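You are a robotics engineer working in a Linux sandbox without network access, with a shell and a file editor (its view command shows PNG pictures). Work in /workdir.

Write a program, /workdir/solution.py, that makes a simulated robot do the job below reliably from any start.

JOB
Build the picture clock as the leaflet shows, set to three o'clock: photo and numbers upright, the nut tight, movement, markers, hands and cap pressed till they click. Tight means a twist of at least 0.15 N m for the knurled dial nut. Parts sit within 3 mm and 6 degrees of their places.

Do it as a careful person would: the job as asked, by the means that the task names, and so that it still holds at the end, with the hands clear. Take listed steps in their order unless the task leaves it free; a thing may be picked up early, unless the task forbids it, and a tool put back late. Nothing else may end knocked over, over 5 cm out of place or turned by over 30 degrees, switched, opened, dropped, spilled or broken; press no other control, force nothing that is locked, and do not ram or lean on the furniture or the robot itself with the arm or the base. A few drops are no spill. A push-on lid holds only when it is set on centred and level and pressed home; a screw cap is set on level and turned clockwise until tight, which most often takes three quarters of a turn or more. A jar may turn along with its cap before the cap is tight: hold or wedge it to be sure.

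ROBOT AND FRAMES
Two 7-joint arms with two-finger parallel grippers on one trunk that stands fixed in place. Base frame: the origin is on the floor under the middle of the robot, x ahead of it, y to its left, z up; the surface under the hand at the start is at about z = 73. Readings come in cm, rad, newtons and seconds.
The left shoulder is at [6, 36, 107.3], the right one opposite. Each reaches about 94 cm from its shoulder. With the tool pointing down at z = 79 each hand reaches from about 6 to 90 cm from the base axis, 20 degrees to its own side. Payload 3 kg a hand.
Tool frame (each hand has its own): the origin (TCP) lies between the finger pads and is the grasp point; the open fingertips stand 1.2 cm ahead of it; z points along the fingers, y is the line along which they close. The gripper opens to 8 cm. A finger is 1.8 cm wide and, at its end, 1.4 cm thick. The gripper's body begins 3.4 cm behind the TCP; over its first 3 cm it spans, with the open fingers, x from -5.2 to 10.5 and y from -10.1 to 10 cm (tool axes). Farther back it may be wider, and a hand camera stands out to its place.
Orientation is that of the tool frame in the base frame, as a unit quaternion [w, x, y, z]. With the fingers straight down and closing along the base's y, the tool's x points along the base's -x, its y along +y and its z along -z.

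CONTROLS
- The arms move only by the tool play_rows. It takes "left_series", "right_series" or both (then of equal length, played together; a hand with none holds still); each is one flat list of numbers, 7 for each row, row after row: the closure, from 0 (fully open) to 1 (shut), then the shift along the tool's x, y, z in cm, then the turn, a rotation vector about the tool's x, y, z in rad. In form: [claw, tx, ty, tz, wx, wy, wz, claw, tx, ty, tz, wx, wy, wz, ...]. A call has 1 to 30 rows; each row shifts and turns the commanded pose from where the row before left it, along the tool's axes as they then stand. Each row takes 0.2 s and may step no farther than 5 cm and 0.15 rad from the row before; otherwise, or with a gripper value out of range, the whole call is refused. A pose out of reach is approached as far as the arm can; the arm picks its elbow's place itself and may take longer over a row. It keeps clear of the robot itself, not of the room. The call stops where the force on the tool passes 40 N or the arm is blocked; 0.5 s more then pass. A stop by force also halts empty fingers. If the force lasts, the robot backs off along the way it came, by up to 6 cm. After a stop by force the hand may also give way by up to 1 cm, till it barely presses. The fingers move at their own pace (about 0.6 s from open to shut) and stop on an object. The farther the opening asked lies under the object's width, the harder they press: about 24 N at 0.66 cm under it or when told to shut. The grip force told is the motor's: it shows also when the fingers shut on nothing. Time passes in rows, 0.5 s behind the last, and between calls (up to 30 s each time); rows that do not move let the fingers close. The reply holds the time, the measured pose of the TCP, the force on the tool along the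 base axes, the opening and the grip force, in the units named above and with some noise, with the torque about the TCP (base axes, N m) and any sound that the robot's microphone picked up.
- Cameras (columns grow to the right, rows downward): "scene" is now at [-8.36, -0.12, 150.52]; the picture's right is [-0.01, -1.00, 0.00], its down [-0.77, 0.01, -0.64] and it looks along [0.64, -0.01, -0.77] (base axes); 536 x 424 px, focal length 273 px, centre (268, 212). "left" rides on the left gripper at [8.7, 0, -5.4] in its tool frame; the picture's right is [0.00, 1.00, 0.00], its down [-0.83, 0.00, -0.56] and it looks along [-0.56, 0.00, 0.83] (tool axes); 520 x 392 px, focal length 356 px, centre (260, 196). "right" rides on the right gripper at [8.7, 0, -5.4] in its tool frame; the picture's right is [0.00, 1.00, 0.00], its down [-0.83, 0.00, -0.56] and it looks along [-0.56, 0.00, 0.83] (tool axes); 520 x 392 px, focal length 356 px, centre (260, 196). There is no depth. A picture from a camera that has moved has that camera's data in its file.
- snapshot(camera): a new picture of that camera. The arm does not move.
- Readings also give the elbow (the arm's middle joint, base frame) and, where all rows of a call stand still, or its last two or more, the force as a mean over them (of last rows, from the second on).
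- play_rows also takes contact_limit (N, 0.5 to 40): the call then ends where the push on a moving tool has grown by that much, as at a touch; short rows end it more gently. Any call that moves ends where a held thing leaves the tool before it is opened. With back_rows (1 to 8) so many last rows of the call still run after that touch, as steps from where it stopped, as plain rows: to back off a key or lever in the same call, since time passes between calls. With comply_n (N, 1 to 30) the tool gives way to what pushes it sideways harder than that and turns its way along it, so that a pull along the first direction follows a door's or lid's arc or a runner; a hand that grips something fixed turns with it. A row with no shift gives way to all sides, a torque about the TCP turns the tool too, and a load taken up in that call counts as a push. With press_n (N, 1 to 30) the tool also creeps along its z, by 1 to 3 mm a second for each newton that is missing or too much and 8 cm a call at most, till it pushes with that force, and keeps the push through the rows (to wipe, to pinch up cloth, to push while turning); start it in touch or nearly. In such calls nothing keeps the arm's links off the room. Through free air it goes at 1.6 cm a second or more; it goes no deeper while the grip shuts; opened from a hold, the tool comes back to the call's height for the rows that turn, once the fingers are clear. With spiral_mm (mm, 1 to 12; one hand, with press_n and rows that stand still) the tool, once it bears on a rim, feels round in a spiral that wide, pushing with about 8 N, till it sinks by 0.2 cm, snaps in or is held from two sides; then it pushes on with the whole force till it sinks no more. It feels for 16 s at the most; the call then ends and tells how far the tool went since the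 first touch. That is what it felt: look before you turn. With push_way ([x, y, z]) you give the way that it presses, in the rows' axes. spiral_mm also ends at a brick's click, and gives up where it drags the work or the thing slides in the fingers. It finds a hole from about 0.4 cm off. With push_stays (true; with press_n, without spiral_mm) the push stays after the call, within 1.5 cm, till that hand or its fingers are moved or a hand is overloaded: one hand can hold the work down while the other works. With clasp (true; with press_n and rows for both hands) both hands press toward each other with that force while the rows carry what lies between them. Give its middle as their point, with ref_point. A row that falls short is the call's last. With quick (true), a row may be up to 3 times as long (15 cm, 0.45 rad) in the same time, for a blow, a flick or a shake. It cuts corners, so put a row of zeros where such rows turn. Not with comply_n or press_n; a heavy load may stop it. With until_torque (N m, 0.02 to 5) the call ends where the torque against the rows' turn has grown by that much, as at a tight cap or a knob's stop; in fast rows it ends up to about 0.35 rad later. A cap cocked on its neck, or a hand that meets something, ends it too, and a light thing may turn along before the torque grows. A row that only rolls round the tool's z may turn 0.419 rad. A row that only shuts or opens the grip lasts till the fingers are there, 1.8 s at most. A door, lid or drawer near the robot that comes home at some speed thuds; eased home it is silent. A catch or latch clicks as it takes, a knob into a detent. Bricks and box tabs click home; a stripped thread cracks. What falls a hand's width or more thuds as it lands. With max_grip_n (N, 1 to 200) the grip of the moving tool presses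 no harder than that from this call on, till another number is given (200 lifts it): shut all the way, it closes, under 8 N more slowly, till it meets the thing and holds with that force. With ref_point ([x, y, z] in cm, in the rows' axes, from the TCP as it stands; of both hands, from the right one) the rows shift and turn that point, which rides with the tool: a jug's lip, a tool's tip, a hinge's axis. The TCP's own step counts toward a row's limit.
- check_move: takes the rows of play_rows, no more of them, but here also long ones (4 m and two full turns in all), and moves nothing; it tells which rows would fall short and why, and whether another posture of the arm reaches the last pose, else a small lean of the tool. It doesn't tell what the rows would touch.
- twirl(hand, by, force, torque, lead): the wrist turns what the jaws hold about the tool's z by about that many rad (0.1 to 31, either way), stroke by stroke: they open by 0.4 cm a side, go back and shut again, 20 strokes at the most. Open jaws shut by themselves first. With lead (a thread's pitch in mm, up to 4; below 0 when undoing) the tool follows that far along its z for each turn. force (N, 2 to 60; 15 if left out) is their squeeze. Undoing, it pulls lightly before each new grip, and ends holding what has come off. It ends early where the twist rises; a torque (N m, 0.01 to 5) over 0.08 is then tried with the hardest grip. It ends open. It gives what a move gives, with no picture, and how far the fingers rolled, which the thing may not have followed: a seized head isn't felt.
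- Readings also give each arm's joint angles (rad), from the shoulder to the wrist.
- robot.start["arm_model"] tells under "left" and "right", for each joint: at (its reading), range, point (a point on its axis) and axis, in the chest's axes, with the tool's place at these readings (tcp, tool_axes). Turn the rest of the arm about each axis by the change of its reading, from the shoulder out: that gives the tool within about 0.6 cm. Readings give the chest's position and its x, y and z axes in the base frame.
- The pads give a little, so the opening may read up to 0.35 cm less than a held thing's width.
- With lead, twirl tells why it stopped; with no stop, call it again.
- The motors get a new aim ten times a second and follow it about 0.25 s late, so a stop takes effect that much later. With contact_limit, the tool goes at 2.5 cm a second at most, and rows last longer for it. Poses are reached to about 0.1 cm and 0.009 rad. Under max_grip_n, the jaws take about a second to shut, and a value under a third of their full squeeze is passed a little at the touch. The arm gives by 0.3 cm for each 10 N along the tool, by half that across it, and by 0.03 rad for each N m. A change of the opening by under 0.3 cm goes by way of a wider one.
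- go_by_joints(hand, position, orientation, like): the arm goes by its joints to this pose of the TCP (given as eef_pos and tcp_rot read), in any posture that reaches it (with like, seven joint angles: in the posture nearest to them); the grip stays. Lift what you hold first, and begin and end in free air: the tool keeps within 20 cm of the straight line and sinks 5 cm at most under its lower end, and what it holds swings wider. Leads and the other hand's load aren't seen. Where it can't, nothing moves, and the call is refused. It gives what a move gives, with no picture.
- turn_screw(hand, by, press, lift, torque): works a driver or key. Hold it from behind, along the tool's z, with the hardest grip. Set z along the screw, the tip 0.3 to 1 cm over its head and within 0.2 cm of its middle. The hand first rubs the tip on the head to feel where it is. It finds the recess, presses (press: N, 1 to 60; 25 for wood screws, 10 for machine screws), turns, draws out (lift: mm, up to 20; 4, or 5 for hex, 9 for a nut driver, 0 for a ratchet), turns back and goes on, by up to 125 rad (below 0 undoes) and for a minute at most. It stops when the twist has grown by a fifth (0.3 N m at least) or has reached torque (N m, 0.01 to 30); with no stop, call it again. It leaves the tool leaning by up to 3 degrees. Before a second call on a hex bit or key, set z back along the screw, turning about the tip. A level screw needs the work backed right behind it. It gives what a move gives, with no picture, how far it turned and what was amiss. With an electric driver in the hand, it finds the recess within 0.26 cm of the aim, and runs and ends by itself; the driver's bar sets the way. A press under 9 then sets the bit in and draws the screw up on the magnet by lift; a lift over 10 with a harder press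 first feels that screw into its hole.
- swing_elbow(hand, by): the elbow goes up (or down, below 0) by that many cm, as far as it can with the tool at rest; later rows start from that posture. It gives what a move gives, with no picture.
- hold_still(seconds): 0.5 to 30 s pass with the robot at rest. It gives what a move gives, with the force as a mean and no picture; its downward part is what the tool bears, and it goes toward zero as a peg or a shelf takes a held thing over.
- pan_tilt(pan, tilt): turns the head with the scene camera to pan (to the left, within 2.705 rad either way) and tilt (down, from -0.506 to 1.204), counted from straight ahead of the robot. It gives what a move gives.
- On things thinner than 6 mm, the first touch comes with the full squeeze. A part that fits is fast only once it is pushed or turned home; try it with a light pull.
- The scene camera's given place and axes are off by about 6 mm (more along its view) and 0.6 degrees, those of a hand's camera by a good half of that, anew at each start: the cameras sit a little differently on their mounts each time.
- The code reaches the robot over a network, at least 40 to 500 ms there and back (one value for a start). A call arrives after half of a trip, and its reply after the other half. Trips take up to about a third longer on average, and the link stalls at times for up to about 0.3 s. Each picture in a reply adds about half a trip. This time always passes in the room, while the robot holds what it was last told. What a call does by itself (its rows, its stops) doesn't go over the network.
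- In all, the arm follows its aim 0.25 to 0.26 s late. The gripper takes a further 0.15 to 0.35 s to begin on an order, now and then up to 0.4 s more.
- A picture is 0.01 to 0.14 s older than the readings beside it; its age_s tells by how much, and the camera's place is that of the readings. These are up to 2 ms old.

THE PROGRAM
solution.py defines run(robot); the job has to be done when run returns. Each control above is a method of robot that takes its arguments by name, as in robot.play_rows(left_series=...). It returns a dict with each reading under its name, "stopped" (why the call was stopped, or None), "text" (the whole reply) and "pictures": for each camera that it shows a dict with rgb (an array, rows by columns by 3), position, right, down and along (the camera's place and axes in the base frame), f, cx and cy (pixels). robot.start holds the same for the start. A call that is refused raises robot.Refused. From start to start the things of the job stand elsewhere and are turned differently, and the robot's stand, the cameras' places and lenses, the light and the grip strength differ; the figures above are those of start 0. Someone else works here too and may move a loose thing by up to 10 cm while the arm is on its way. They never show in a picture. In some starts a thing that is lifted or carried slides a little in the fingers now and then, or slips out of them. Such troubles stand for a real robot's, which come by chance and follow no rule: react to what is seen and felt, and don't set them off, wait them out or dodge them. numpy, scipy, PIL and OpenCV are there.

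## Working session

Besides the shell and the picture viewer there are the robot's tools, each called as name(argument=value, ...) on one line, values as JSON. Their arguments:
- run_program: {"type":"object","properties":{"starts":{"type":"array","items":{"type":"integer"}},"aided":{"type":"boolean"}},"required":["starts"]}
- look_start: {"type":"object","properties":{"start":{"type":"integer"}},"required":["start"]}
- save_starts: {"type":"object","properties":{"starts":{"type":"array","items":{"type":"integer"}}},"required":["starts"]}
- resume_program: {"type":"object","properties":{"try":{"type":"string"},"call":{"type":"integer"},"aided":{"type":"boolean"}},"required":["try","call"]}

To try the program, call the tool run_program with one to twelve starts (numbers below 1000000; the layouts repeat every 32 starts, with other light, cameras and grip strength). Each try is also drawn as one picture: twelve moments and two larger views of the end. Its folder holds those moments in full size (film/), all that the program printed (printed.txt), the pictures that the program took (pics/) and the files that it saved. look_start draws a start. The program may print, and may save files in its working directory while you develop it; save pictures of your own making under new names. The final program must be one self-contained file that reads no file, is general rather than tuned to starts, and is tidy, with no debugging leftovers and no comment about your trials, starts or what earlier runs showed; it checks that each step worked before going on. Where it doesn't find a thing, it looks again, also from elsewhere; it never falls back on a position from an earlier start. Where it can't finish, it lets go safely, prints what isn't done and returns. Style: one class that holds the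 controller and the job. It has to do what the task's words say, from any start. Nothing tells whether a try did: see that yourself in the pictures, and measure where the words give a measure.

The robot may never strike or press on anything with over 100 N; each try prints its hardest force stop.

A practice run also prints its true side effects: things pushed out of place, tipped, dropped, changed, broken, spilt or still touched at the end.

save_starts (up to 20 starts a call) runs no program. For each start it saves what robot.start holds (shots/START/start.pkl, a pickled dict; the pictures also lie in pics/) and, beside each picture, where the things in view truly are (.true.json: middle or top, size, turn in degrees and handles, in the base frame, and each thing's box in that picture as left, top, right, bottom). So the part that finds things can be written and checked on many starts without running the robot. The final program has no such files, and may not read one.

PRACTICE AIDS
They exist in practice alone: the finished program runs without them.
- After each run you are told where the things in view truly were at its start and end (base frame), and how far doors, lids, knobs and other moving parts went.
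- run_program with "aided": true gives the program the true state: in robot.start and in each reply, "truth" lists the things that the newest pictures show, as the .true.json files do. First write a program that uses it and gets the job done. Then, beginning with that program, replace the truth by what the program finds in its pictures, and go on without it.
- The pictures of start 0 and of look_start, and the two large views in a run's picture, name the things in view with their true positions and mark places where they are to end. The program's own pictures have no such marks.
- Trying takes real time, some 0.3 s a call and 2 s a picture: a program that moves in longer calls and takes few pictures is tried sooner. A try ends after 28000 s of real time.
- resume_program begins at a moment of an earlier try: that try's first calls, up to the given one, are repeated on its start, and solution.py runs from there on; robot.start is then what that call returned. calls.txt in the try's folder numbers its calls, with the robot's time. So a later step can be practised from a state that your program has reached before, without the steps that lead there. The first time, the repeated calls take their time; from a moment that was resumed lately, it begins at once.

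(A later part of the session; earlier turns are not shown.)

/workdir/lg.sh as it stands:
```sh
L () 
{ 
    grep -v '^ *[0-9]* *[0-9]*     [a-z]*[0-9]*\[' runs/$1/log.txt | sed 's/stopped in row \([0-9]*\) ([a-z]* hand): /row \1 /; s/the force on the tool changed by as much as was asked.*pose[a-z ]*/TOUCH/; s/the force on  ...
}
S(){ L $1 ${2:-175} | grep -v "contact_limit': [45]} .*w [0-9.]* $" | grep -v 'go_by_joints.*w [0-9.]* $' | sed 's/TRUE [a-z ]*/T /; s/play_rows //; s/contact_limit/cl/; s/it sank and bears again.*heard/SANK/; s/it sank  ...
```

View /workdir/runs/036_start144/film.png

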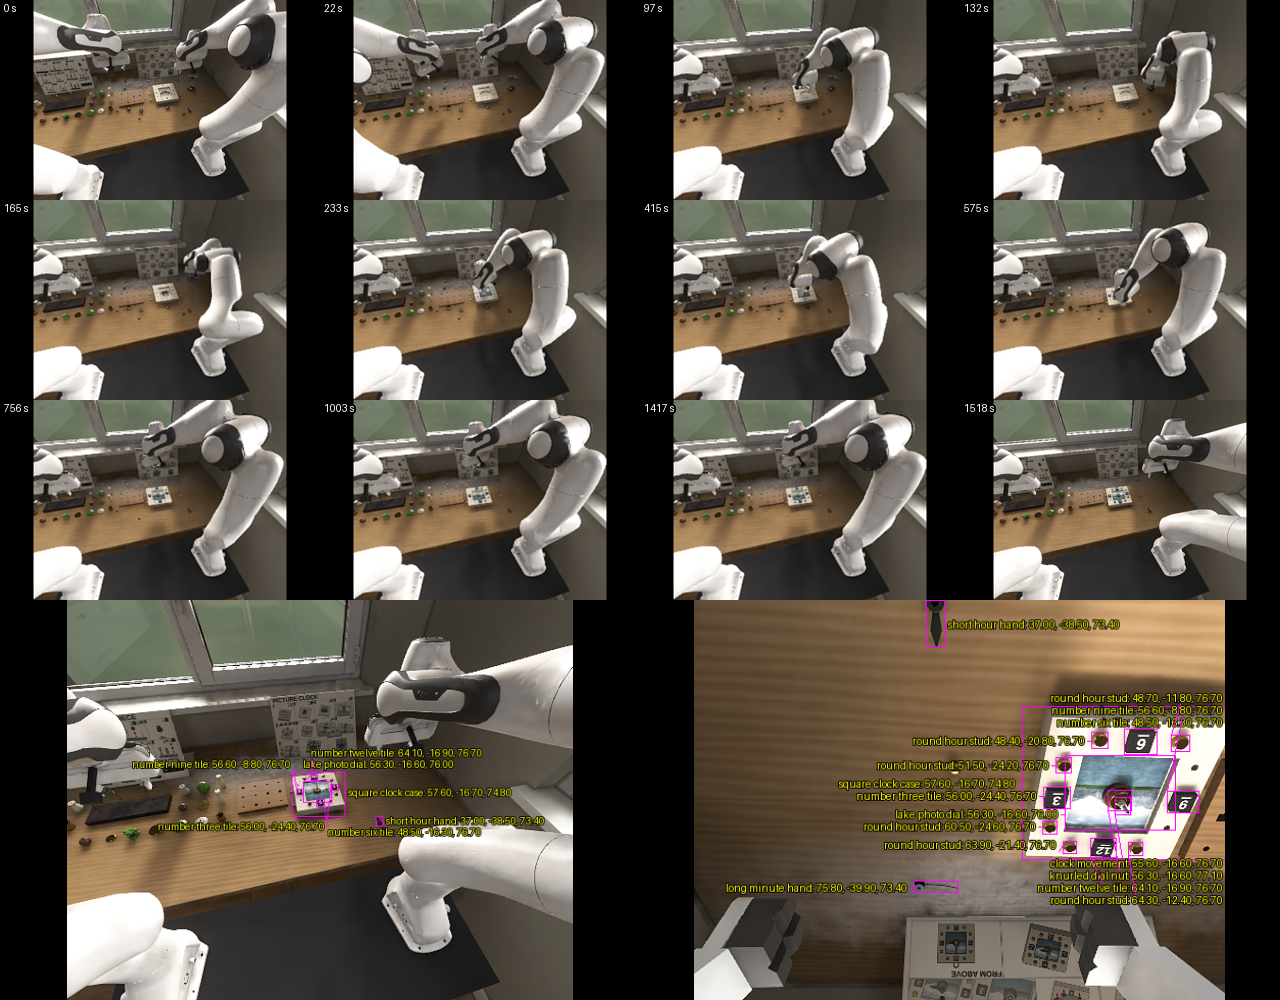

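```bash
cd /workdir; awk '$1>=520 && $1<=900' runs/036_start161/log.txt | grep -v "go_by_joints\|fits \|calib\|  case \|play_rows" | cut -c1-220
```

```text
 522    981   home True [-4.49 -7.78 2.89 h14.8 l0.3] seat [-4.50 -7.80 2.80 h0.0 l0.0]
 525    984   verify stud 6 d[-0.   -0.01  0.12] r[ 0.1  -0.07 -0.  ] 0.72 TRUE round hour stud [61.5, -8.1, 76.7] y-155.0 t0
 525    984 STEP stud 7 real 1632 cpu 112
 529    998   choose stud[45.25 2.60 73.00 h-0.9 l0.0] m0.58 right    final cost 0.1 open 2.8 [45.25 2.60 75.28 y59 p-0] -> [74.04 -5.75 78.08 y26 p-0]
 533   1005   inspect None stud[45.31 2.66 73.00 h-0.9 l0.0] m0.02 d[0.06 0.06 0.  ] r[0. 0. 0.] TRUE round hour stud [37.4, -0.1, 73.7] y136.0 t62
 533   1005 !! Setback: the part is not where it was
 533   1005 FREE
 534   1007 STEP stud 7 real 1659 cpu 115
 534   1007   search [45.31  2.66 74.25]
 540   1014     new ['stud[38.11 0.10 73.34 h-161.7 l63.0] m0.69'] gone []
 541   1014   choose stud[38.11 0.10 73.34 h-161.7 l63.0] m0.69 right    aside cost 1.6 open 2.8 [36.90 -0.30 74.57 y18 p-18] -> [44.11 0.52 74.69 y78 p45]
 545   1024   inspect True stud[38.12 0.09 73.34 h-165.8 l63.0] m0.78 d[ 0.01 -0.01  0.  ] r[-0.   -0.   -4.14] TRUE round hour stud [37.4, -0.1, 73.7] y136.0 t62
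 554   1037   picked w True 1.5 bend [-0.13] [1.422, 0.515, -0.4, 2.566, 0.365, -0.126, 0.48]
 554   1037   lay [44.00 0.00 73.00 h-101.7 l0.0]
 556   1042   hold d[ 0.04 -0.07 -0.12] r[0.58 0.41 2.78] agr 0.36->0.79 mid [44.02  0.08 77.09] [44.06 0.07 76.26 h-103.5 l2.5] TRUE round hour stud [44.0, 0.1, 77.0] y-133.0 t1
 563   1052 STEP stud 7 real 1713 cpu 119
 564   1052   choose stud[43.93 0.08 73.00 h-101.6 l0.0] m0.78 right    final cost 0.1 open 2.8 [43.93 0.08 75.28 y48 p-0] -> [74.04 -5.75 78.08 y26 p-0]
 568   1061   inspect True stud[43.93 0.11 73.00 h-101.6 l0.0] m0.81 d[0.   0.03 0.  ] r[0. 0. 0.] TRUE round hour stud [43.9, 0.1, 73.8] y-131.0 t0
 574   1070   picked w True 1.43 bend [0.37] [0.92, 0.492, -0.138, 2.286, 0.169, 0.372, -0.202]
 576   1074   hold d[-0.04 -0.04 -0.01] r[-0.    0.11 -0.05] agr 0.54->0.80 mid [74.01 -5.59 81.36] [74.01 -5.59 80.53 h-124.0 l0.3] TRUE round hour stud [73.9, -5.6, 81.4] y-154.0 t0
 580   1078   hold d[-0.03 -0.   -0.01] r[-0.02  0.05  0.05] agr 0.65->0.78 mid [74.16 -5.8  78.1 ] [74.15 -5.80 77.26 h-124.6 l0.6] TRUE round hour stud [74.0, -5.8, 78.1] y-154.0 t0
 585   1086   home True [-7.83 4.55 2.79 h-29.9 l0.5] seat [-7.80 4.50 2.80 h0.0 l0.0]
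 588   1090   verify stud 7 d[-0.    0.    0.05] r[-0.02 -0.03 -0.  ] 0.74 TRUE round hour stud [74.0, -5.7, 76.7] y-154.0 t0
 588   1090 STEP stud 8 real 1769 cpu 122
 592   1099   choose cap[71.51 26.60 73.00 h-1.3 l0.0] m0.55 left    aside cost 4.2 open 2.8 [71.50 26.40 74.66 y-91 p29] -> [44.00 -0.20 74.66 y-91 p29]
 596   1106   inspect True cap[71.44 26.54 73.00 h-1.3 l0.0] m0.78 d[-0.07 -0.07  0.  ] r[0. 0. 0.] TRUE round hour stud [71.5, 26.6, 73.8] y146.0 t180
 597   1109 STEP stud 8 real 1792 cpu 125
 601   1120   choose cap[88.55 -48.36 73.00 h0.5 l0.0] m0.53 right    aside cost 3.5 open 2.8 [88.55 -48.36 74.66 y16 p-29] -> [44.00 0.00 74.66 y106 p-29]
 605   1127   inspect True cap[88.59 -48.42 73.00 h0.5 l0.0] m0.72 d[ 0.04 -0.06  0.  ] r[0. 0. 0.] TRUE domed center cap [88.6, -48.4, 73.6] y-141.0 t0
 606   1129 STEP stud 8 real 1816 cpu 127
 606   1129   search [ 23.63 -15.94  73.8 ]
 614   1145     new [] gone []
 614   1145   search [ 23.68 -47.97  73.8 ]
 614   1145     new [] gone []
 614   1145   search [ 86.35 -24.98  73.4 ]
 622   1159     new [] gone []
 622   1159   search [ 86.8  -30.48  73.4 ]
 628   1168     new [] gone []
 628   1168   search [ 80.6 -13.2]
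 634   1178     new [] gone []
 634   1178   search [ 33.6 -59. ]
 642   1196     new [] gone []
 642   1196   search [32.4 20.6]
 653   1220     new [] gone []
 653   1220   search [32.6 41.2]
 663   1240     new [] gone []
 663   1240 SURVEY
 707   1285     hour[71.52 -56.04 73.00 h7.4 l0.0] m0.67
 707   1285     minute[73.98 -45.70 73.00 h-48.9 l0.0] m0.72
 707   1285     minute[86.35 -24.98 73.00 h2.0 l0.0] m0.36
 707   1285     minute[86.80 -30.48 73.00 h1.1 l0.0] m0.36
 707   1285     cap[71.44 26.54 73.00 h-1.3 l0.0] m0.78
 707   1285     cap[88.59 -48.42 73.00 h0.5 l0.0] m0.72
 707   1285     candle[65.97 29.49 73.00 h0.0 l0.0] m0.64
 707   1285     candle[74.94 29.47 73.00 h0.0 l0.0] m0.53
 710   1321   choose cap[71.44 26.54 73.00 h-1.3 l0.0] m0.78 left    aside cost 6.8 open 2.8 [71.44 26.54 74.66 y-91 p29] -> [44.00 -0.00 74.66 y-91 p29]
 714   1329   inspect True cap[71.43 26.53 73.00 h-1.3 l0.0] m0.78 d[-0.01 -0.01  0.  ] r[0. 0. 0.] TRUE round hour stud [71.5, 26.6, 73.8] y146.0 t180
 715   1331 STEP stud 8 real 2152 cpu 204
 719   1342   choose cap[88.59 -48.42 73.00 h0.5 l0.0] m0.72 right    aside cost 5.1 open 2.8 [88.59 -48.42 74.66 y-179 p29] -> [44.00 0.00 74.66 y151 p29]
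 723   1352   inspect True cap[88.61 -48.40 73.00 h0.5 l0.0] m0.81 d[0.02 0.02 0.  ] r[0. 0. 0.] TRUE domed center cap [88.6, -48.4, 73.6] y-141.0 t0
 724   1354 STEP stud 8 real 2182 cpu 207
 724   1354   search [ 86.35 -24.98  73.4 ]
 731   1368     new [] gone []
 731   1368   search [ 86.8  -30.48  73.4 ]
 737   1376     new [] gone []
 737   1376   search [ 88.8 -62. ]
 743   1384     new [] gone []
 743   1384   search [ 71.4 -62. ]
 749   1396     new [] gone []
 749   1396   search [ 80. -15.]
 755   1405     new [] gone []
 755   1405   search [ 33.4 -56.2]
 755   1405     new [] gone []
 755   1405 SURVEY
 799   1448     hour[71.52 -56.04 73.00 h7.4 l0.0] m0.67
 799   1448     minute[73.98 -45.70 73.00 h-48.9 l0.0] m0.72
 799   1448     minute[86.35 -24.98 73.00 h2.0 l0.0] m0.36
 799   1448     minute[86.80 -30.48 73.00 h1.1 l0.0] m0.36
 799   1448     cap[71.43 26.53 73.00 h-1.3 l0.0] m0.78
 799   1448     cap[88.61 -48.40 73.00 h0.5 l0.0] m0.81
 799   1448     candle[65.95 29.48 73.00 h0.0 l0.0] m0.68
 799   1448     candle[74.94 29.49 73.00 h0.0 l0.0] m0.61
 802   1482   choose cap[88.61 -48.40 73.00 h0.5 l0.0] m0.81 right    aside cost 6.5 open 2.8 [88.61 -48.40 74.66 y16 p-29] -> [44.00 0.00 74.66 y136 p-29]
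 806   1490   inspect True cap[88.58 -48.41 73.00 h0.5 l0.0] m0.72 d[-0.03 -0.01  0.  ] r[0. 0. 0.] TRUE domed center cap [88.6, -48.4, 73.6] y-141.0 t0
 807   1492 STEP stud 8 real 2437 cpu 284
 811   1506   choose cap[71.43 26.53 73.00 h-1.3 l0.0] m0.78 left    aside cost 5.9 open 2.0 [71.43 26.33 74.53 y89 p-11] -> [44.18 0.10 74.53 y-151 p-11]
 815   1514   inspect False stud[71.43 26.57 74.67 h176.0 l180.0] m0.83 d[-0.01  0.04  1.67] r[  8.34 179.81  -0.  ] TRUE round hour stud [71.5, 26.6, 73.8] y146.0 t180
 816   1516 STEP stud 8 real 2471 cpu 290
 817   1516   choose stud[71.43 26.57 74.67 h176.0 l180.0] m0.83 left    aside cost 13.0 open 2.0 [71.31 25.98 74.61 y79 p-23] -> [43.93 0.22 74.73 y-71 p51]
 821   1532   inspect True stud[71.44 26.61 74.67 h176.0 l180.0] m0.80 d[0.02 0.04 0.  ] r[0. 0. 0.] TRUE round hour stud [71.5, 26.6, 73.8] y146.0 t180
 830   1544   picked w True 1.43 bend [0.64] [0.604, 0.859, -0.428, 1.717, -0.122, 0.661, 1.768]
 830   1544   lay [44.00 0.00 74.17 h20.6 l106.0]
 833   1553   hold d[-0.06 -0.05  0.03] r[-0.02  0.18  1.66] agr 0.49->0.73 mid [43.79  0.69 76.87] [44.04 -0.07 77.10 h20.1 l105.7] TRUE round hour stud [43.8, 0.7, 76.9] y12.0 t106
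 840   1564 STEP stud 8 real 2545 cpu 302
 840   1564   search [43.56  1.26 73.79]
 846   1571     new ['stud[44.21 -0.51 73.34 h94.6 l63.0] m0.64'] gone []
 849   1580   choose stud[44.21 -0.51 73.34 h94.6 l63.0] m0.64 left    aside cost 1.5 open 2.8 [44.11 0.76 74.57 y-85 p-18] -> [44.30 -0.43 74.69 y-55 p45]
 853   1587   inspect True stud[44.16 -0.55 73.34 h91.9 l63.0] m0.79 d[-0.06 -0.04  0.  ] r[-0.    0.   -2.61] TRUE round hour stud [44.2, 0.3, 73.7] y24.0 t62
 860   1598   picked w True 1.49 bend [0.01] [0.229, 0.562, 0.476, 2.409, 0.255, 0.024, -1.175]
 860   1598   lay [44.00 0.00 73.00 h124.6 l0.0]
 862   1602   hold d[ 0.09 -0.02 -0.01] r[-0.01 -0.1  -1.3 ] agr 0.50->0.68 mid [43.88  0.02 77.11] [43.89 0.02 76.28 h125.2 l0.9] TRUE round hour stud [43.9, 0.1, 77.1] y71.0 t3
 869   1612 STEP stud 8 real 2617 cpu 307
 870   1612   choose stud[44.04 0.01 73.00 h124.5 l0.0] m0.79 left    final cost 0.1 open 2.8 [44.04 0.01 75.28 y-86 p-0] -> [65.05 -5.07 78.08 y-19 p-0]
 874   1622   inspect True stud[44.07 -0.04 73.00 h124.5 l0.0] m0.80 d[ 0.03 -0.05  0.  ] r[0. 0. 0.] TRUE round hour stud [44.1, 0.1, 73.8] y70.0 t0
 882   1634   picked w True 1.45 bend [0.36] [0.841, 0.489, -0.073, 2.288, 0.091, 0.365, -0.803]
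 884   1637   hold d[ 0.05 -0.04 -0.03] r[ 0.04  0.25 -0.74] agr 0.62->0.79 mid [65.   -5.12 81.37] [64.99 -5.11 80.54 h-168.6 l0.4] TRUE round hour stud [65.0, -5.1, 81.4] y136.0 t0
 888   1642   hold d[ 0.05 -0.06 -0.11] r[ 0.8   0.23 -0.22] agr 0.29->0.74 mid [64.87 -5.12 78.13] [64.86 -5.12 77.30 h-169.0 l0.6] TRUE round hour stud [64.9, -5.1, 78.1] y135.0 t0
 892   1648   home True [-7.75 -4.49 2.93 h-75.1 l0.4] seat [-7.80 -4.50 2.80 h0.0 l0.0]
 895   1651   verify stud 8 d[0.02 0.04 0.06] r[-0.25  0.18  0.  ] 0.74 TRUE round hour stud [65.0, -5.1, 76.7] y135.0 t0
 895   1651 STEP hour hand real 2680 cpu 313
 899   1662   choose hour[71.52 -56.04 73.00 h7.4 l0.0] m0.67 right    final cost 0.9 open 3.0 [71.52 -56.04 74.40 y157 p-0] -> [68.91 -13.25 79.00 y56 p-0]
```

```bash
cd /workdir; . lg.sh; S 036_start146 200 | awk '($1>=128 && $1<=160) || ($1>=695 && $1<=770)' | grep -v "go_by_joints\|fits \|calib"; S 036_start169 200 | awk '($1>=125 && $1<=160)' | grep -v "go_by_joints\|fits \|calib"; timeout 500 python dev/judge.py 036
```

```text
 128    268   case [64.69 -21.14 h-84.5 l0.0] d[-0.01  0.06  0.  ] r agr 0.87
 128    268   verify photo d[ 0.05  0.01 -0.08] r[ 0.23 -0.99  0.12] 0.75 T [64.8, -21.2, 76.0] y-84.0 t0
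 128    268 STEP nut real 537 cpu 53
 129    268   choose nut[38.27 -51.62 h1.8 l0.0] m0.74 right    final cost 0.1 open 3.8 [38.27 -51.62 74.40 y17 p-0] -> [64.69 -21.14 78.10 y51 p-0]
 133    280   inspect True nut[38.28 -51.67 h1.8 l0.0] m0.63 d[ 0.01 -0.05  0.  ] r[0. 0. 0.] T [38.4, -51.7, 73.4] y-118.0 t0
 141    294 !! Setback: the fingers did not get the part
 141    294 FREE
 142    296 STEP nut real 570 cpu 56
 142    296   search [ 38.28 -51.67  73.4 ]
 152    316     new ['nut[36.34 -58.81 h-1.1 l0.0] m0.72'] gone []
 155    325   choose nut[36.34 -58.81 h-1.1 l0.0] m0.72 right    final cost 0.2 open 3.8 [36.34 -58.81 74.40 y-76 p-0] -> [64.69 -21.14 78.10 y126 p-0]
 159    334   inspect True nut[36.34 -58.85 h-1.1 l0.0] m0.86 d[-0.   -0.05  0.  ] r[0. 0. 0.] T [36.4, -58.9, 73.4] y-118.0 t0
 697   1566     {'cl': 3} pos [64.58, -18.24, 80.76] F [-0.2, -0.1, -0.1] w 1.6 row 8 TOUCH
 698   1571     {'spiral_mm': 2.5, 'press_n': 12} pos [64.56, -18.3, 80.16] F [-0.2, 0.4, 1.1] w 1.6 row 3 SANK
 698   1571   home False [0.05 -0.02 5.48 h-0.1 l0.9] seat [0.00 0.00 5.50 h0.0 l0.0]
 700   1573   hold d[-0.08 -0.02 -0.03] r[-0.01  0.03  3.7 ] agr 0.21->0.73 mid [ 67.09 -18.93  81.02] [64.45 -18.68 80.58 h-95.2 l1.5] T [67.3, -18.9, 81.1] y-95.0 t13
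 700   1573   case [64.52 -18.62 h-91.6 l0.0] d[-0.02 -0.01  0.  ] r agr 0.88
 704   1580     {'cl': 3} pos [64.67, -18.11, 81.27] F [-0.9, -0.4, -0.1] w 1.6 row 6 TOUCH
 705   1584     {'spiral_mm': 2.5, 'press_n': 12} pos [64.55, -18.31, 80.13] F [-1.4, -0.8, 1.4] w 1.62 row 3 SANK
 705   1584   home False [0.04 -0.08 5.46 h-0.0 l0.0] seat [0.00 0.00 5.50 h0.0 l0.0]
 707   1585   hold d[ 0.08  0.03 -0.01] r[-0.01  0.04  0.33] agr 0.35->0.80 mid [ 67.13 -18.76  81.18] [64.48 -18.67 80.78 h-92.0 l0.3] T [67.2, -18.7, 81.2] y-91.0 t15
 707   1585   case [64.40 -18.69 h-91.9 l0.0] d[-0.12 -0.07  0.  ] r agr 0.91
 711   1594     {'cl': 3} pos [64.45, -18.3, 80.73] F [-0.7, -0.7, -0.1] w 1.62 row 8 TOUCH
 712   1611     {'spiral_mm': 2.5, 'press_n': 12} pos [64.11, -18.61, 80.09] F [6.8, -0.4, 8.4] w 1.62 
 712   1611   home False [0.32 -0.31 5.46 h0.2 l1.2] seat [0.00 0.00 5.50 h0.0 l0.0]
 714   1613   hold d[-0.01 -0.01 -0.03] r[-0.03 -0.08  1.3 ] agr 0.39->0.78 mid [ 66.29 -19.09  80.6 ] [63.65 -18.93 80.16 h-93.3 l0.8] T [66.4, -19.0, 80.5] y-92.0 t13
 714   1613   case [63.74 -19.03 h-91.4 l0.0] d[-0.66 -0.34  0.  ] r agr 0.91
 718   1621     {'cl': 3} pos [63.78, -18.71, 80.55] F [0.0, -0.2, -0.2] w 1.62 row 8 TOUCH
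 719   1638     {'spiral_mm': 2.5, 'press_n': 12} pos [63.9, -18.28, 80.08] F [-6.8, 1.6, 8.9] w 1.63 
 719   1638   home False [-0.38 0.09 5.48 h1.1 l0.5] seat [0.00 0.00 5.50 h0.0 l0.0]
 721   1640   hold d[ 0.03  0.01 -0.01] r[-0.03 -0.06  0.16] agr 0.64->0.81 mid [ 66.7  -18.97  80.79] [64.04 -18.91 80.39 h-91.2 l0.3] T [66.8, -18.9, 80.7] y-90.0 t13
 721   1640   case [63.93 -18.84 h-91.2 l0.0] d[0.19 0.19 0.  ] r[0. agr 0.93
 725   1648     {'cl': 3} pos [63.96, -18.51, 80.55] F [0.0, -0.7, -1.4] w 1.62 row 9 TOUCH
 726   1666     {'spiral_mm': 2.5, 'press_n': 12} pos [63.43, -18.45, 80.08] F [3.6, -6.1, 8.5] w 1.63 
 726   1666   home False [0.02 -0.55 5.50 h-1.4 l0.2] seat [0.00 0.00 5.50 h0.0 l0.0]
 727   1668 !! Setback: the part would not go into its seat
 727   1668 FREE
 728   1669   lay [44.00 0.00 74.60 h-91.3 l0.3]
 730   1673   hold d[ 0.02  0.01 -0.01] r[-0.04 -0.07  1.37] agr 0.25->0.82 mid [46.69 -0.06 77.4 ] [44.04 0.06 77.00 h-92.6 l0.4] T [46.8, 0.0, 77.2] y-91.0 t14
 734   1682     {'cl': 2} pos [44.0, 0.4, 75.7] F [0.2, -0.3, -0.3] w 1.63 
 736   1685 STEP minute hand real 2767 cpu 132
 737   1685   choose minute[43.97 -0.01 h-91.7 l0.0] m0.84 right    final cost 0.3 open 3.0 [43.97 -0.01 74.40 y148 p-0] -> [63.93 -18.84 79.90 y149 p-0]
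 741   1694   inspect True minute[43.88 0.55 h-93.3 l0.0] m0.82 d[-0.09  0.56  0.  ] r[ 0.    0.   -1.57] T [46.6, 0.4, 73.4] y-93.0 t0
 746   1704   picked w True 1.67 bend [0.36] [0.213, 0.595, 0.485, 2.234, -0.648, 0.45, -1.34]
 748   1708   hold d[-0.03 -0.    0.02] r[ 0.    0.2  -0.35] agr 0.60->0.82 mid [ 66.59 -19.    84.14] [63.93 -18.95 83.72 h-91.0 l0.5] T [66.7, -19.0, 84.2] y-91.0 t0
 748   1708   case [63.18 -18.63 h-91.8 l0.0] d[-0.75  0.21  0.  ] r agr 0.84
 752   1714   hold d[-0.01  0.03  0.01] r[-0.04 -0.04 -0.  ] agr 0.73->0.87 mid [ 65.85 -18.69  80.9 ] [63.19 -18.62 80.51 h-91.6 l0.2] T [63.2, -20.3, 78.0] y-91.0 t0
 752   1714   case [63.17 -18.63 h-91.8 l0.0] d[-0.01  0.    0.  ] r agr 0.81
 756   1723     {'cl': 3} pos [63.19, -18.61, 79.9] F [1.1, -0.2, -3.2] w 1.64 row 10 TOUCH: snap
 756   1723   home True [-0.03 -0.02 5.47 h0.2 l0.5] seat [0.00 0.00 5.50 h0.0 l0.0]
 759   1727   case [63.15 -18.63 h-91.7 l0.0] d[-0.02  0.    0.  ] r agr 0.84
 759   1727   verify minute hand d[ 0.01  0.02 -0.06] r[0.05 0.05 0.58] 0.78 T [63.2, -18.6, 77.1] y46.0 t0
 759   1727 STEP cap real 2850 cpu 138
 762   1739   choose cap[40.39 -31.30 h0.2 l0.0] m0.69 right    final cost 0.0 open 2.8 [40.39 -31.30 74.38 y90 p-0] -> [63.15 -18.63 80.68 y88 p-0]
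 766   1747   inspect True cap[40.40 -31.27 h0.2 l0.0] m0.80 d[0.01 0.03 0.  ] r[0. 0. 0.] T [40.5, -31.3, 73.6] y4.0 t0
 128    235   inspect True nut[74.46 -42.87 h-2.9 l0.0] m0.85 d[ 0.07 -0.06  0.  ] r[0. 0. 0.] T [74.4, -42.9, 73.4] y48.0 t0
 137    249 !! Setback: the part slipped out of the fingers
 137    249 FREE
 138    250     {} pos [74.36, -42.83, 77.05] F [-0.9, -0.2, 0.4] w 0.0 row 1 the held thing left the tool; the commanded pose is now the measured one
 138    250 !! Setback: the arm was stopped: row 1 the held thing left the tool; the commanded pose is now the measured one
 138    250 FREE
 139    252 STEP nut real 494 cpu 60
 139    252   search [ 74.38 -42.82  77.01]
 145    260     new ['nut[74.55 -43.01 h1.4 l0.0] m0.76'] gone []
 146    260   choose nut[74.55 -43.01 h1.4 l0.0] m0.76 right    final cost 0.1 open 3.8 [74.55 -43.01 74.40 y46 p-0] -> [68.00 -12.96 78.10 y0 p-0]
 150    270   inspect True nut[74.56 -43.03 h1.4 l0.0] m0.85 d[ 0.01 -0.03  0.  ] r[0. 0. 0.] T [74.5, -43.0, 73.4] y45.0 t0
 158    283   picked w True 2.48 bend [0.7] [-0.04, 0.857, -0.07, 1.59, 0.08, 0.696, -0.958]
 160    286   hold d[-0.02 -0.02 -0.04] r[-0.01 -0.37 -0.36] agr 0.48->0.85 mid [ 68.01 -13.    84.34] [68.01 -13.01 83.94 h-44.4 l0.1] T [68.0, -13.0, 84.3] y-1.0 t0
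 160    286   case [68.01 -12.95 h-90.0 l0.0] d[0.   0.01 0.  ] r[ 0 agr 0.78
036_start144 10 studs 10 78.1 {'hour hand': array([27.9, -4.6, 91. ,  0. ]), 'minute': array([28.64, -5.5 , 84.  ,  0.  ]), 'center cap': array([20.2 , -6.25,  0.  ,  0.  ])}
036_start146 10 studs 16 77.3 {'center cap': array([0.05, 4.35, 0.  , 0.  ])}
036_start148 10 studs 13 77.2 {'center cap': array([0.11, 4.45, 0.  , 0.  ])}
036_start149 10 studs 14 81.4 {'minute': array([0.25, 5.4 , 0.  , 0.  ]), 'center cap': array([0.11, 4.65, 0.  , 0.  ])}
036_start151 10 studs 16 78.1 {'center cap': array([0.18, 4.45, 0.  , 0.  ])}
036_start153 10 studs 15 78.2 {'center cap': array([0.16, 4.55, 0.  , 0.  ])}
036_start154 10 studs 16 78.2 {'center cap': array([0.23, 4.45, 0.  , 1.  ])}
036_start155 10 studs 16 78.2 {'center cap': array([0.08, 4.55, 0.  , 0.  ])}
036_start161 10 studs 15 78.2 {'minute': array([0.25, 5.4 , 0.  , 0.  ]), 'center cap': array([0.21, 4.75, 0.  , 0.  ])}
036_start169 10 studs 16 76.7 {'center cap': array([0.1 , 4.65, 0.  , 1.  ])}
```

```bash
cd /workdir; cat dev/c_scene.py
```

```text
# ---------------------------------------------------------------- the table, mapped from above

CELL, CORNER, CELLS = 0.2, np.array([20.0, -80.0]), (420, 740)
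PLACES = np.float32(CORNER + CELL * np.moveaxis(np.indices(CELLS), 0, -1))


def map_pixels(points):
    """Column and row of base points on the map."""
    return ((np.asarray(points)[..., :2] - CORNER) / CELL)[..., ::-1]


def map_cells(points):
    column, row = np.moveaxis(np.int32(map_pixels(points) + 0.5), -1, 0)
    return np.clip(row, 0, CELLS[0] - 1), np.clip(column, 0, CELLS[1] - 1)


def map_place(cell):
    return CORNER + CELL * np.asarray(cell)


def away_from(place):
    """Each cell's distance from the place."""
    return np.linalg.norm(PLACES - np.float32(place[:2]), axis=-1)


def blurred(image, width):
    return cv2.GaussianBlur(np.float32(image), (0, 0), width / CELL)


def disc(radius):
    steps = CELL * np.arange(-round(radius / CELL), round(radius / CELL) + 1)
    return np.uint8(np.hypot(steps, steps[:, None]) < radius + CELL / 2)


def distance_to(mask):
    return CELL * cv2.distanceTransform(np.uint8(~mask), cv2.DIST_L2, cv2.DIST_MASK_PRECISE)


def from_above(view, image, height):
    """The image as it falls on a level plane that high over the table."""
    plane = np.array([[0, CELL, CORNER[0]], [CELL, 0, CORNER[1]], [0, 0, TABLE + height]])
    plane[:, 2] -= view.eye
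    lens = np.array([[view.f, 0, view.centre[0]], [0, view.f, view.centre[1]], [0, 0, 1]])
    return cv2.warpPerspective(image, lens @ view.pose[:3, :3].T @ plane, CELLS[::-1],
                               flags=cv2.INTER_LINEAR | cv2.WARP_INVERSE_MAP)


def votes(views, images, height, blockers=()):
    """The mean of the views' images on a level plane, and how many views see each cell."""
    total, count = 0, np.zeros(CELLS, np.uint16)
    for view, image in zip(views, images):
        seen = from_above(view, view.free, height)
        for corners in (carry(pose, body.corners) for model, pose in blockers for body in model.bodies):
            above = np.maximum(corners[:, 2:] - TABLE - height, 0)
            if above.any():
                throw = above / np.maximum(view.eye[2] - corners[:, 2:], 1)
                fill_hull(seen, map_pixels(corners + (corners - view.eye) * throw), 0)
        laid = from_above(view, image, height)
        total = total + np.uint16(cv2.bitwise_and(laid, laid, mask=seen)).reshape(CELLS + (-1,))
        count += seen
    return np.float32(total) / np.float32(255 * np.maximum(count, 1))[..., None], count


def relief(things):
    """The height over the table of the things, given as (shape, pose), for each cell."""
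    heights = np.zeros(CELLS, np.float32)
    bodies = [carry(pose, body.corners) for model, pose in things for body in model.bodies]
    for corners in sorted(bodies, key=lambda corners: corners[:, 2].max()):
        fill_hull(heights, map_pixels(corners), corners[:, 2].max() - TABLE)
    return heights


def find_board(views, holes, height, period):
    """The pose of the case or the rack, from the pattern of its holes."""
    greys = [np.log(np.float32(cv2.blur(view.rgb[..., 1], (3, 3))) + 10) for view in views]
    spots = [np.uint8(255 * ramp(cv2.morphologyEx(g, cv2.MORPH_BLACKHAT, np.ones((21, 21))), 0.1, 0.6)) for g in greys]
    mean, count = votes(views, spots, height)
    mean = mean[..., 0] * (count > 1)
    spot = np.clip(blurred(mean, 0.35) - blurred(mean, 1.0), -0.05, 0.1)
    tries = []
    for yaw in np.arange(0, period, 0.035):
        offsets = np.int32(np.round(carry(yawed((0, 0, 0), yaw), np.c_[holes, np.zeros(len(holes))])[:, :2] / CELL))
        total = sum(np.roll(spot, -offset, (0, 1)) for offset in offsets)
        tries.append((total.max(), yawed((*map_place(np.unravel_index(total.argmax(), CELLS)), TABLE), yaw)))
    return max(tries, key=lambda found: found[0])[1]


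def calibrate(views, boards, cameras, reaches):
    """Fits the boards, given as (shape, pose), and the errors of both cameras' mounts to all views at once."""
    spread = np.array([0.3, 0.3, 0.3, 0.01, 0.01, 0.01] * len(cameras) + list(FLAT) * len(boards))
    x = np.concatenate([np.r_[camera.fault[:3, 3], turn_between(np.eye(4), camera.fault)] for camera in cameras.values()]
                       + [np.zeros(6 * len(boards))])

    def unpack(y):
        steps = y.reshape(-1, 6)
        return ({hand: rigid(step[:3], step[3:]) for hand, step in zip(cameras, steps)},
                [(model, nudged(pose, step)) for (model, pose), step in zip(boards, steps[len(cameras):])])

    def errors(y):
        faults, placed = unpack(y)
        return np.concatenate([misfit(edges, placed[k][1], edges.view.told @ faults[edges.view.hand])
                               for k, edges in matched])

    for reach in reaches:
        placed = unpack(x)[1]
        matched = [(k, match(edges, reach)) for k, (model, pose) in enumerate(placed)
                   for edges in traces(views, model, pose, placed[:k] + placed[k + 1:])]
        x = descend(errors, [edges for _, edges in matched], x, spread)
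        for hand, fault in unpack(x)[0].items():
            cameras[hand].fault = fault
        for view in views:
            aim_view(view, cameras[view.hand].fault)
    return [pose for _, pose in unpack(x)[1]]


def upright_case(views, pose):
    """Of the case's four quarter turns, the one whose pocket lies where the views show it."""
    turns = [pose @ yawed((0, 0, 0), k * QUARTER) for k in range(4)]
    return max(turns, key=lambda turn: agreement(views, SHAPES["pocket"], turn, [(SHAPES["case"], turn)]))


def follow_case(views, guesses, blockers):
    """The pose, near one of the guesses, that the views bear out for the case; None if there is none."""
    face = SHAPES["case face"]
    poses = [refine(views, face, pose, (play, play, 0, 0, 0, play / 10), (1.5 * play, play, 0.2, 0.1, 0.05), blockers)
             for pose, play in guesses]
    best = max(poses, key=lambda pose: agreement(views, face, pose, blockers))
    return best if agreement(views, face, best, blockers) > 0.33 else None


def stamp_fits(signal, patches, yaws, allowed):
    """For each yaw, (score, pose) where the patches, given as (outline, weight), fit the map's signal best."""
    for yaw in yaws:
        stamp = np.zeros((271, 271), np.float32)
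        for outline, weight in patches:
            fill_hull(stamp, 135 + (outline @ yawed((0, 0, 0), -yaw)[:2, :2])[:, ::-1] / CELL, weight)
        fit = np.where(allowed, cv2.filter2D(np.float32(signal), -1, stamp, borderType=cv2.BORDER_CONSTANT), -np.inf)
        yield fit.max(), yawed((*map_place(np.unravel_index(fit.argmax(), CELLS)), TABLE), yaw)


def seek_case(views, last, blockers):
    """The case after it has been pushed away: a square of its size without wood, with wood around it."""
    shares, count = votes(views, [view.paint for view in views], CASE_TOP - 0.5)
    fits = stamp_fits((shares[..., 0] - 0.5) * (count > 0), [(square(12.5), -1), (square(10.3), 1)],
                      heading(last) + np.linspace(-0.3, 0.3, 7), away_from(last[:2, 3]) < 13)
    guesses = [(shifted(pose, (x, y, 0)), 0.7) for _, pose in fits for x, y in ring(0.9, count=4)]
    return follow_case(views, guesses + [(last, 0.3)], blockers)


def leaning(behind_foot):
    """The height of a leaflet that far behind its foot."""
    return np.float32((behind_foot > 0) * np.minimum(1 + behind_foot / np.tan(LEAFLET_LEAN), 28))


def find_leaflet(views, boards):
    """The pose of the clock's leaflet, which leans back behind the case."""
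    shares, count = votes(views, [view.paint for view in views], 0.1, boards)
    fits = stamp_fits((shares[..., 0] - 0.65) * (count > 0), [(oblong(-3, 8, -24, 24), -1), (oblong(0, 8, -21, 21), 1)],
                      np.linspace(-0.2, 0.2, 41), (PLACES[..., 0] > 70) & (np.abs(PLACES[..., 1] + 10) < 35))
    return max(fits, key=lambda fit: fit[0])[1] @ rigid(turn=(0, LEAFLET_LEAN, 0))


def find_walls(views, boards, leaflet):
    """The heights of the walls, of the clock's leaflet and of other wide things that may be leaflets; a kerb marks the table's front edge."""
    shares, count = votes(views, [view.paint for view in views], 0.1, boards)
    bare = ((shares[..., 0] < 0.4) & (count > 0))[:, np.abs(PLACES[0, :, 1] + 18) < 24].mean(1) > 0.15
    kerb = np.float32(0.01 * (PLACES[..., 0] < PLACES[bare, 0, 0].min(initial=30)))
    behind, along = np.moveaxis((PLACES - leaflet[:2, 3]) @ unit(leaflet[:2, :2].T).T, 2, 0)
    covered = (blurred(shares[..., 0], 0.3) > 0.55) & (relief(boards) == 0) & ((behind < -6) | (along > 30))
    cores, total = ndimage.label(distance_to(~covered) > 3.0)
    wide = (ndimage.sum_labels(cores > 0, cores, range(total + 1)) * CELL ** 2 > 45)[cores] & (PLACES[..., 1] > 30)
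    others = cv2.morphologyEx(np.uint8(covered & (distance_to(wide) < 4.5)), cv2.MORPH_OPEN, np.ones((7, 7))) > 0
    return np.max([leaning(behind * (np.abs(along) < 21.1)), find_side_wall(views, boards), np.float32(45 * (PLACES[..., 0] > 101.5)), kerb,
                   leaning(PLACES[..., 0] - np.maximum.accumulate(np.where(others, 0, PLACES[..., 0])))], 0)


def find_side_wall(views, boards):
    """The heights of the wall on the right, which begins where the wood's grain ends, and of its window sill."""
    grey, count = votes(views, [np.ascontiguousarray(view.rgb[..., 1]) for view in views], 0, boards)
    grey = cv2.blur(np.log(grey[..., 0] + 0.03), (7, 1))
    grain = np.abs(cv2.blur(grey, (1, 3)) - cv2.blur(grey, (1, 9))) * (count > 0)
    x, y = PLACES[:, 0, 0], PLACES[0, :, 1]
    grain = np.median(grain[(x > 36) & (x < 80)], 0)
    edge = y[(y < -45) & (grain < 0.4 * np.median(grain[np.abs(y + 42) < 6]))].max(initial=y[0]) + 1.5
    return np.float32(np.maximum(45 * (y < edge), 23 * (y < edge + 11) * (x[:, None] < 46)))


def unlike_wood(view):
    """How much each pixel differs from bare wood: in colour, and in colour or brightness."""
    grey = cv2.blur(view.rgb[..., 0], (3, 3))
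    around = cv2.resize(cv2.medianBlur(np.ascontiguousarray(grey[2::4, 2::4]), 31), grey.shape[::-1])
    odd = np.uint8(255 * ramp(np.abs(np.log((grey + 8.0) / (around + 8.0))), 0.15, 0.3))
    return np.dstack([view.paint[..., 0], np.maximum(view.paint[..., 0], odd)])


def find_columns(views, boards):
    """Heights of what stands on the table: columns through which few views show wood by its colour, and by its brightness too."""
    images = [unlike_wood(view) for view in views]
    heights, column = np.zeros(CELLS + (2,), np.float32), np.ones(CELLS + (2,), bool)
    least = np.where(votes(views, images, 0.2, boards)[1] > 5, 0.35, 0.7)[..., None]
    for height in np.arange(0.2, 13, 1.0):
        shares, count = votes(views, images, height, boards)
        shares[count == 0] = height > 1
        column &= shares > least
        heights[column & (shares > 0.7)] = height + 1.0
    return heights


def find_obstacles(columns, boards, parts, walls):
    """Heights of all that has no model. Shiny things show by their brightness alone, as shadows do; they count if they are wide."""
    plain, shiny, taken = columns[..., 0], 3.8 * (columns[..., 1] > 3), relief(map(solid_of, parts))
    known = (distance_to((walls > 0) | (relief(boards[:1]) > 0)) < 3.0) | (relief(boards) > 0)
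    known |= (distance_to(taken > 0) < np.where(plain < 7, 1.2, 0.6)) | (distance_to(taken > 7) < 1.6)
    plain, shiny = (cv2.morphologyEx(np.float32(layer * ~known), cv2.MORPH_OPEN, disc(radius))
                    for layer, radius in ((plain, 0.6), (shiny, 1.2)))
    return np.max([plain, shiny, walls], 0)


def blind_spots(views, screens, walls):
    """Places on the table that too few of the views show."""
    unseen = ((votes(views, [view.free for view in views], 0.8, screens)[1] < 2) & (relief(screens) == 0)
              & (distance_to(walls > 0) > 1) & (distance_to(walls > 40) > 8) & (np.abs(PLACES - (64, -11)) < (32, 61)).all(-1))
    places = []
    while len(places) < 4 and unseen.any():
        places.append(map_place(np.unravel_index((blurred(unseen, 3.0) * unseen).argmax(), CELLS)))
        unseen &= away_from(places[-1]) > 12
    return places


# ---------------------------------------------------------------- loose parts

def solid_of(part):
    return SHAPES[part.kind], part.pose


def hub_of(part):
    return carry(part.pose, KINDS[part.kind].hub)


def resting(kind, tilt, yaw, place, floor):
    """The pose of a part that lies on the floor with its hub over the place."""
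    pose = rigid(turn=(0, 0, yaw)) @ rigid(turn=(0, tilt, 0))
    pose[:2, 3] = place[:2] - carry(pose, KINDS[kind].hub)[:2]
    pose[2, 3] = floor - carry(pose, SHAPES[kind].corners)[:, 2].min()
    return pose


def find_blobs(views, floors, blockers):
    """For each paint, the cells that it covers on floors of the given heights."""
    best = np.zeros(CELLS + (4,), np.float32)
    for floor in np.unique(floors):
        near = (distance_to(floors == floor) < 0.6)[..., None]
        for height in (0.4, 1.25):
            best = np.maximum(best, near * votes(views, [view.paint for view in views], floor + height, blockers)[0])
    return {paint: ndimage.binary_fill_holes(blurred(best[..., PAINTS.index(paint)], 0.15) > 0.35)
            for paint in ("blue", "dark", "brass")}


def best_views(views, point, blockers, most):
    """The views that show this point largest."""
    probes = point + np.c_[ring(0.8, count=4), np.zeros(4)]
    shown = [view for view in views if visible(view, probes, blockers).sum() > 1]
    return sorted(shown, key=lambda view: -magnification(view, point))[:most]


def merit(views, kind, pose, blockers=()):
    model = SHAPES[kind]
    return (agreement(views, model, pose, blockers) + contrast(views, model, pose, blockers=blockers)[0]) / 2


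def guesses(views, kinds, spot):
    """For each part and way of lying that could give the blob: (contrast, kind, pose)."""
    for kind in kinds:
        known = KINDS[kind]
        if known.paint == spot.paint and known.widths[0] < spot.width < known.widths[1]:
            steps = np.linspace(-known.roam, known.roam, min(17, 2 + int(10 * known.roam)))
            shifts = np.array(list(product(steps, steps, [0])))
            ways = [(tilt, yaws, spot.floor) for tilt, yaws in known.rests]
            if spot.in_socket and kind in MARKERS:
                ways.append((*known.rests[0], spot.floor - PIN))
            for tilt, yaws, level in ways:
                poses = [resting(kind, tilt, yaw, spot.place, level) for yaw in yaws]
                scores = np.array([contrast(views, SHAPES[kind], pose, shifts) for pose in poses])
                turn, shift = np.unravel_index(scores.argmax(), scores.shape)
                yield scores.max(), kind, shifted(poses[turn], shifts[shift])


def polish(views, kind, pose, blockers):
    """The best fit near the pose. A large part is also tried shifted, and in the turns that look alike."""
    model, known = SHAPES[kind], KINDS[kind]

    def best_of(starts):
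        return max((refine(views, model, start, blockers=blockers) for start in starts),
                   key=lambda fit: agreement(views, model, fit, blockers))

    pose = best_of([pose])
    for _ in range(2 * (known.roam > 1)):
        pose = best_of([shifted(pose, (x, y, 0)) for x, y in [(0, 0), *ring(0.7, count=6)]])
        pose = best_of([pose @ rigid(known.hub) @ yawed((0, 0, 0), turn) @ rigid(-known.hub) for turn in known.twins])
    return pose


def new_part(kind, pose, likeness, width, clicked=False):
    return Bag(kind=kind, pose=pose, merit=likeness, width=width, clicked=clicked, number=None, inspected=False, layings=0)


def doubtful(part):
    return part.merit < 0.45


def identify(views, kinds, spot, blockers):
    """The part that explains a blob best, or None."""
    views = best_views(views, np.r_[spot.place, spot.floor + 1.0], blockers, 6)
    fits = [(kind, polish(views, kind, pose, blockers))
            for score, kind, pose in sorted(guesses(views[:3], kinds, spot), key=lambda guess: -guess[0])[:5] if score > 0.2]
    return max((new_part(kind, pose, merit(views, kind, pose, blockers) - 0.2 * (spot.in_socket and kind not in MARKERS), spot.width)
                for kind, pose in fits), key=lambda part: part.merit, default=None)


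def spot_at(place, paint, width, floors, sockets):
    return Bag(place=place[:2], paint=paint, width=width, floor=TABLE + floors[map_cells(place)],
               in_socket=np.linalg.norm(sockets - place[:2], axis=1).min() < 0.9)


def find_parts(views, kinds, floors, blockers, sockets, wanted, known):
    """The loose parts of these kinds that the views show in the wanted cells, other than the known things."""
    parts = []
    for paint, blob in find_blobs(views, floors, blockers).items():
        untried = np.uint8(wanted)
        while any(KINDS[kind].paint == paint for kind in kinds):
            taken = distance_to(relief(known + [solid_of(part) for part in parts]) > 0) < 0.3
            depth = blurred(distance_to(taken | ~blob), 0.2) * untried
            cell = np.unravel_index(depth.argmax(), CELLS)
            spot = spot_at(map_place(cell), paint, float(depth[cell]), floors, sockets)
            if spot.width < (0.3 if paint == "brass" else 0.5):
                break
            cv2.circle(untried, (int(cell[1]), int(cell[0])), round(1.5 * spot.width / CELL), 0, -1)
            if not (spot.in_socket and paint == "dark" and spot.width < 0.8):
                part = identify(views, kinds, spot, blockers)
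                if part and part.merit > (0.52 if paint == "dark" and spot.floor > TABLE + CASE_FLOOR else 0.36) and not taken[map_cells(hub_of(part))]:
                    read_face(views, part, blockers)
                    parts.append(part)
    return parts


def find_candles(views, obstacles, boards):
    """The tall thin obstacles that are candles. They stand close to the parts, so their exact places matter."""
    labels, total = ndimage.label(obstacles > 7)
    for blob in (labels == k + 1 for k in range(total)):
        if blob.sum() * CELL ** 2 < 12:
            pose = yawed((*PLACES[blob].mean(0), TABLE), 0)
            shown = best_views(views, pose[:3, 3] + 6 * UP, boards, 6)
            pose = refine(shown, SHAPES["candle"], pose, (1, 1, 0, 0, 0, 0), (0.7, 0.4, 0.2, 0.1), boards)
            likeness = agreement(shown, SHAPES["candle"], pose, boards)
            if likeness > 0.4:
                yield new_part("candle", pose, likeness, 1.1)


def track(views, part, blockers):
    """The pose, near the part's last one, that the views bear out best."""
    model = SHAPES[part.kind]
    shifts = np.array(list(product(np.linspace(-0.6, 0.6, 9), np.linspace(-0.6, 0.6, 9), [0])))
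    scores = contrast(views, model, part.pose, shifts, blockers) - 0.1 * np.linalg.norm(shifts, axis=1)
    spread = FLAT[:5] + (0,) if part.kind in ROUND and abs(part.pose[2, 2]) > 0.95 else FLAT
    poses = [refine(views, model, shifted(part.pose, shift), spread, blockers=blockers) for shift in (0, shifts[scores.argmax()])]
    return max(poses, key=lambda pose: merit(views, part.kind, pose, blockers))


def face_print(views, pose, half, height, blockers=()):
    """What the views show on a square of the part's upper face, its +y at the top; None if they don't show it."""
    steps = np.linspace(-half, half, 33)
    points = carry(pose, np.dstack([*np.meshgrid(steps, -steps), np.full((33, 33), height)]))
    patches = [sample(view.rgb, project(view, points)) for view in best_views(views, points[16, 16], blockers, 4)
               if unit(view.eye - points[16, 16]) @ pose[:3, 2] > 0.45
               and visible(view, points[::8, ::8].reshape(-1, 3), blockers).all()]
    return np.median(patches[:3], 0) if patches else None


def numeral(number):
    """The look of a tile's underlined number, with a margin for shifts."""
    image = np.zeros((39 * 4, 39 * 4), np.uint8)
    for stroke in NUMERALS[number] + [[(-0.52, -0.85), (0.52, -0.85)]]:
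        cv2.polylines(image, [np.int32(np.multiply(stroke, (58, -58)) + 78)], False, 255, 13, cv2.LINE_AA)
    return cv2.GaussianBlur(np.float32(cv2.resize(image, (39, 39), interpolation=cv2.INTER_AREA)), (0, 0), 0.9)


def read_face(views, part, blockers):
    """Reads a tile's number or the photo (number 0) and turns the part's pose so that the print is upright in it."""
    if part.kind not in ("tile", "photo"):
        return
    patch = face_print(views, part.pose, *((1.1, 1.7) if part.kind == "tile" else (4.4, 0.4)), blockers)
    if patch is None:
        return
    faces = [np.rot90(patch[..., 0], -turn).copy() for turn in range(4)]
    if part.kind == "tile":
        score, number, turn = max((cv2.matchTemplate(numeral(number), face, cv2.TM_CCOEFF_NORMED).max() - 0.7, number, turn)
                                  for number in NUMERALS for turn, face in enumerate(faces))
    else:
        score, number, turn = max((np.log(face[:10].mean() / face[-10:].mean()) - 0.15, 0, turn) for turn, face in enumerate(faces))
    if score > 0:
        part.number, part.pose = number, part.pose @ yawed((0, 0, 0), turn * QUARTER)
```

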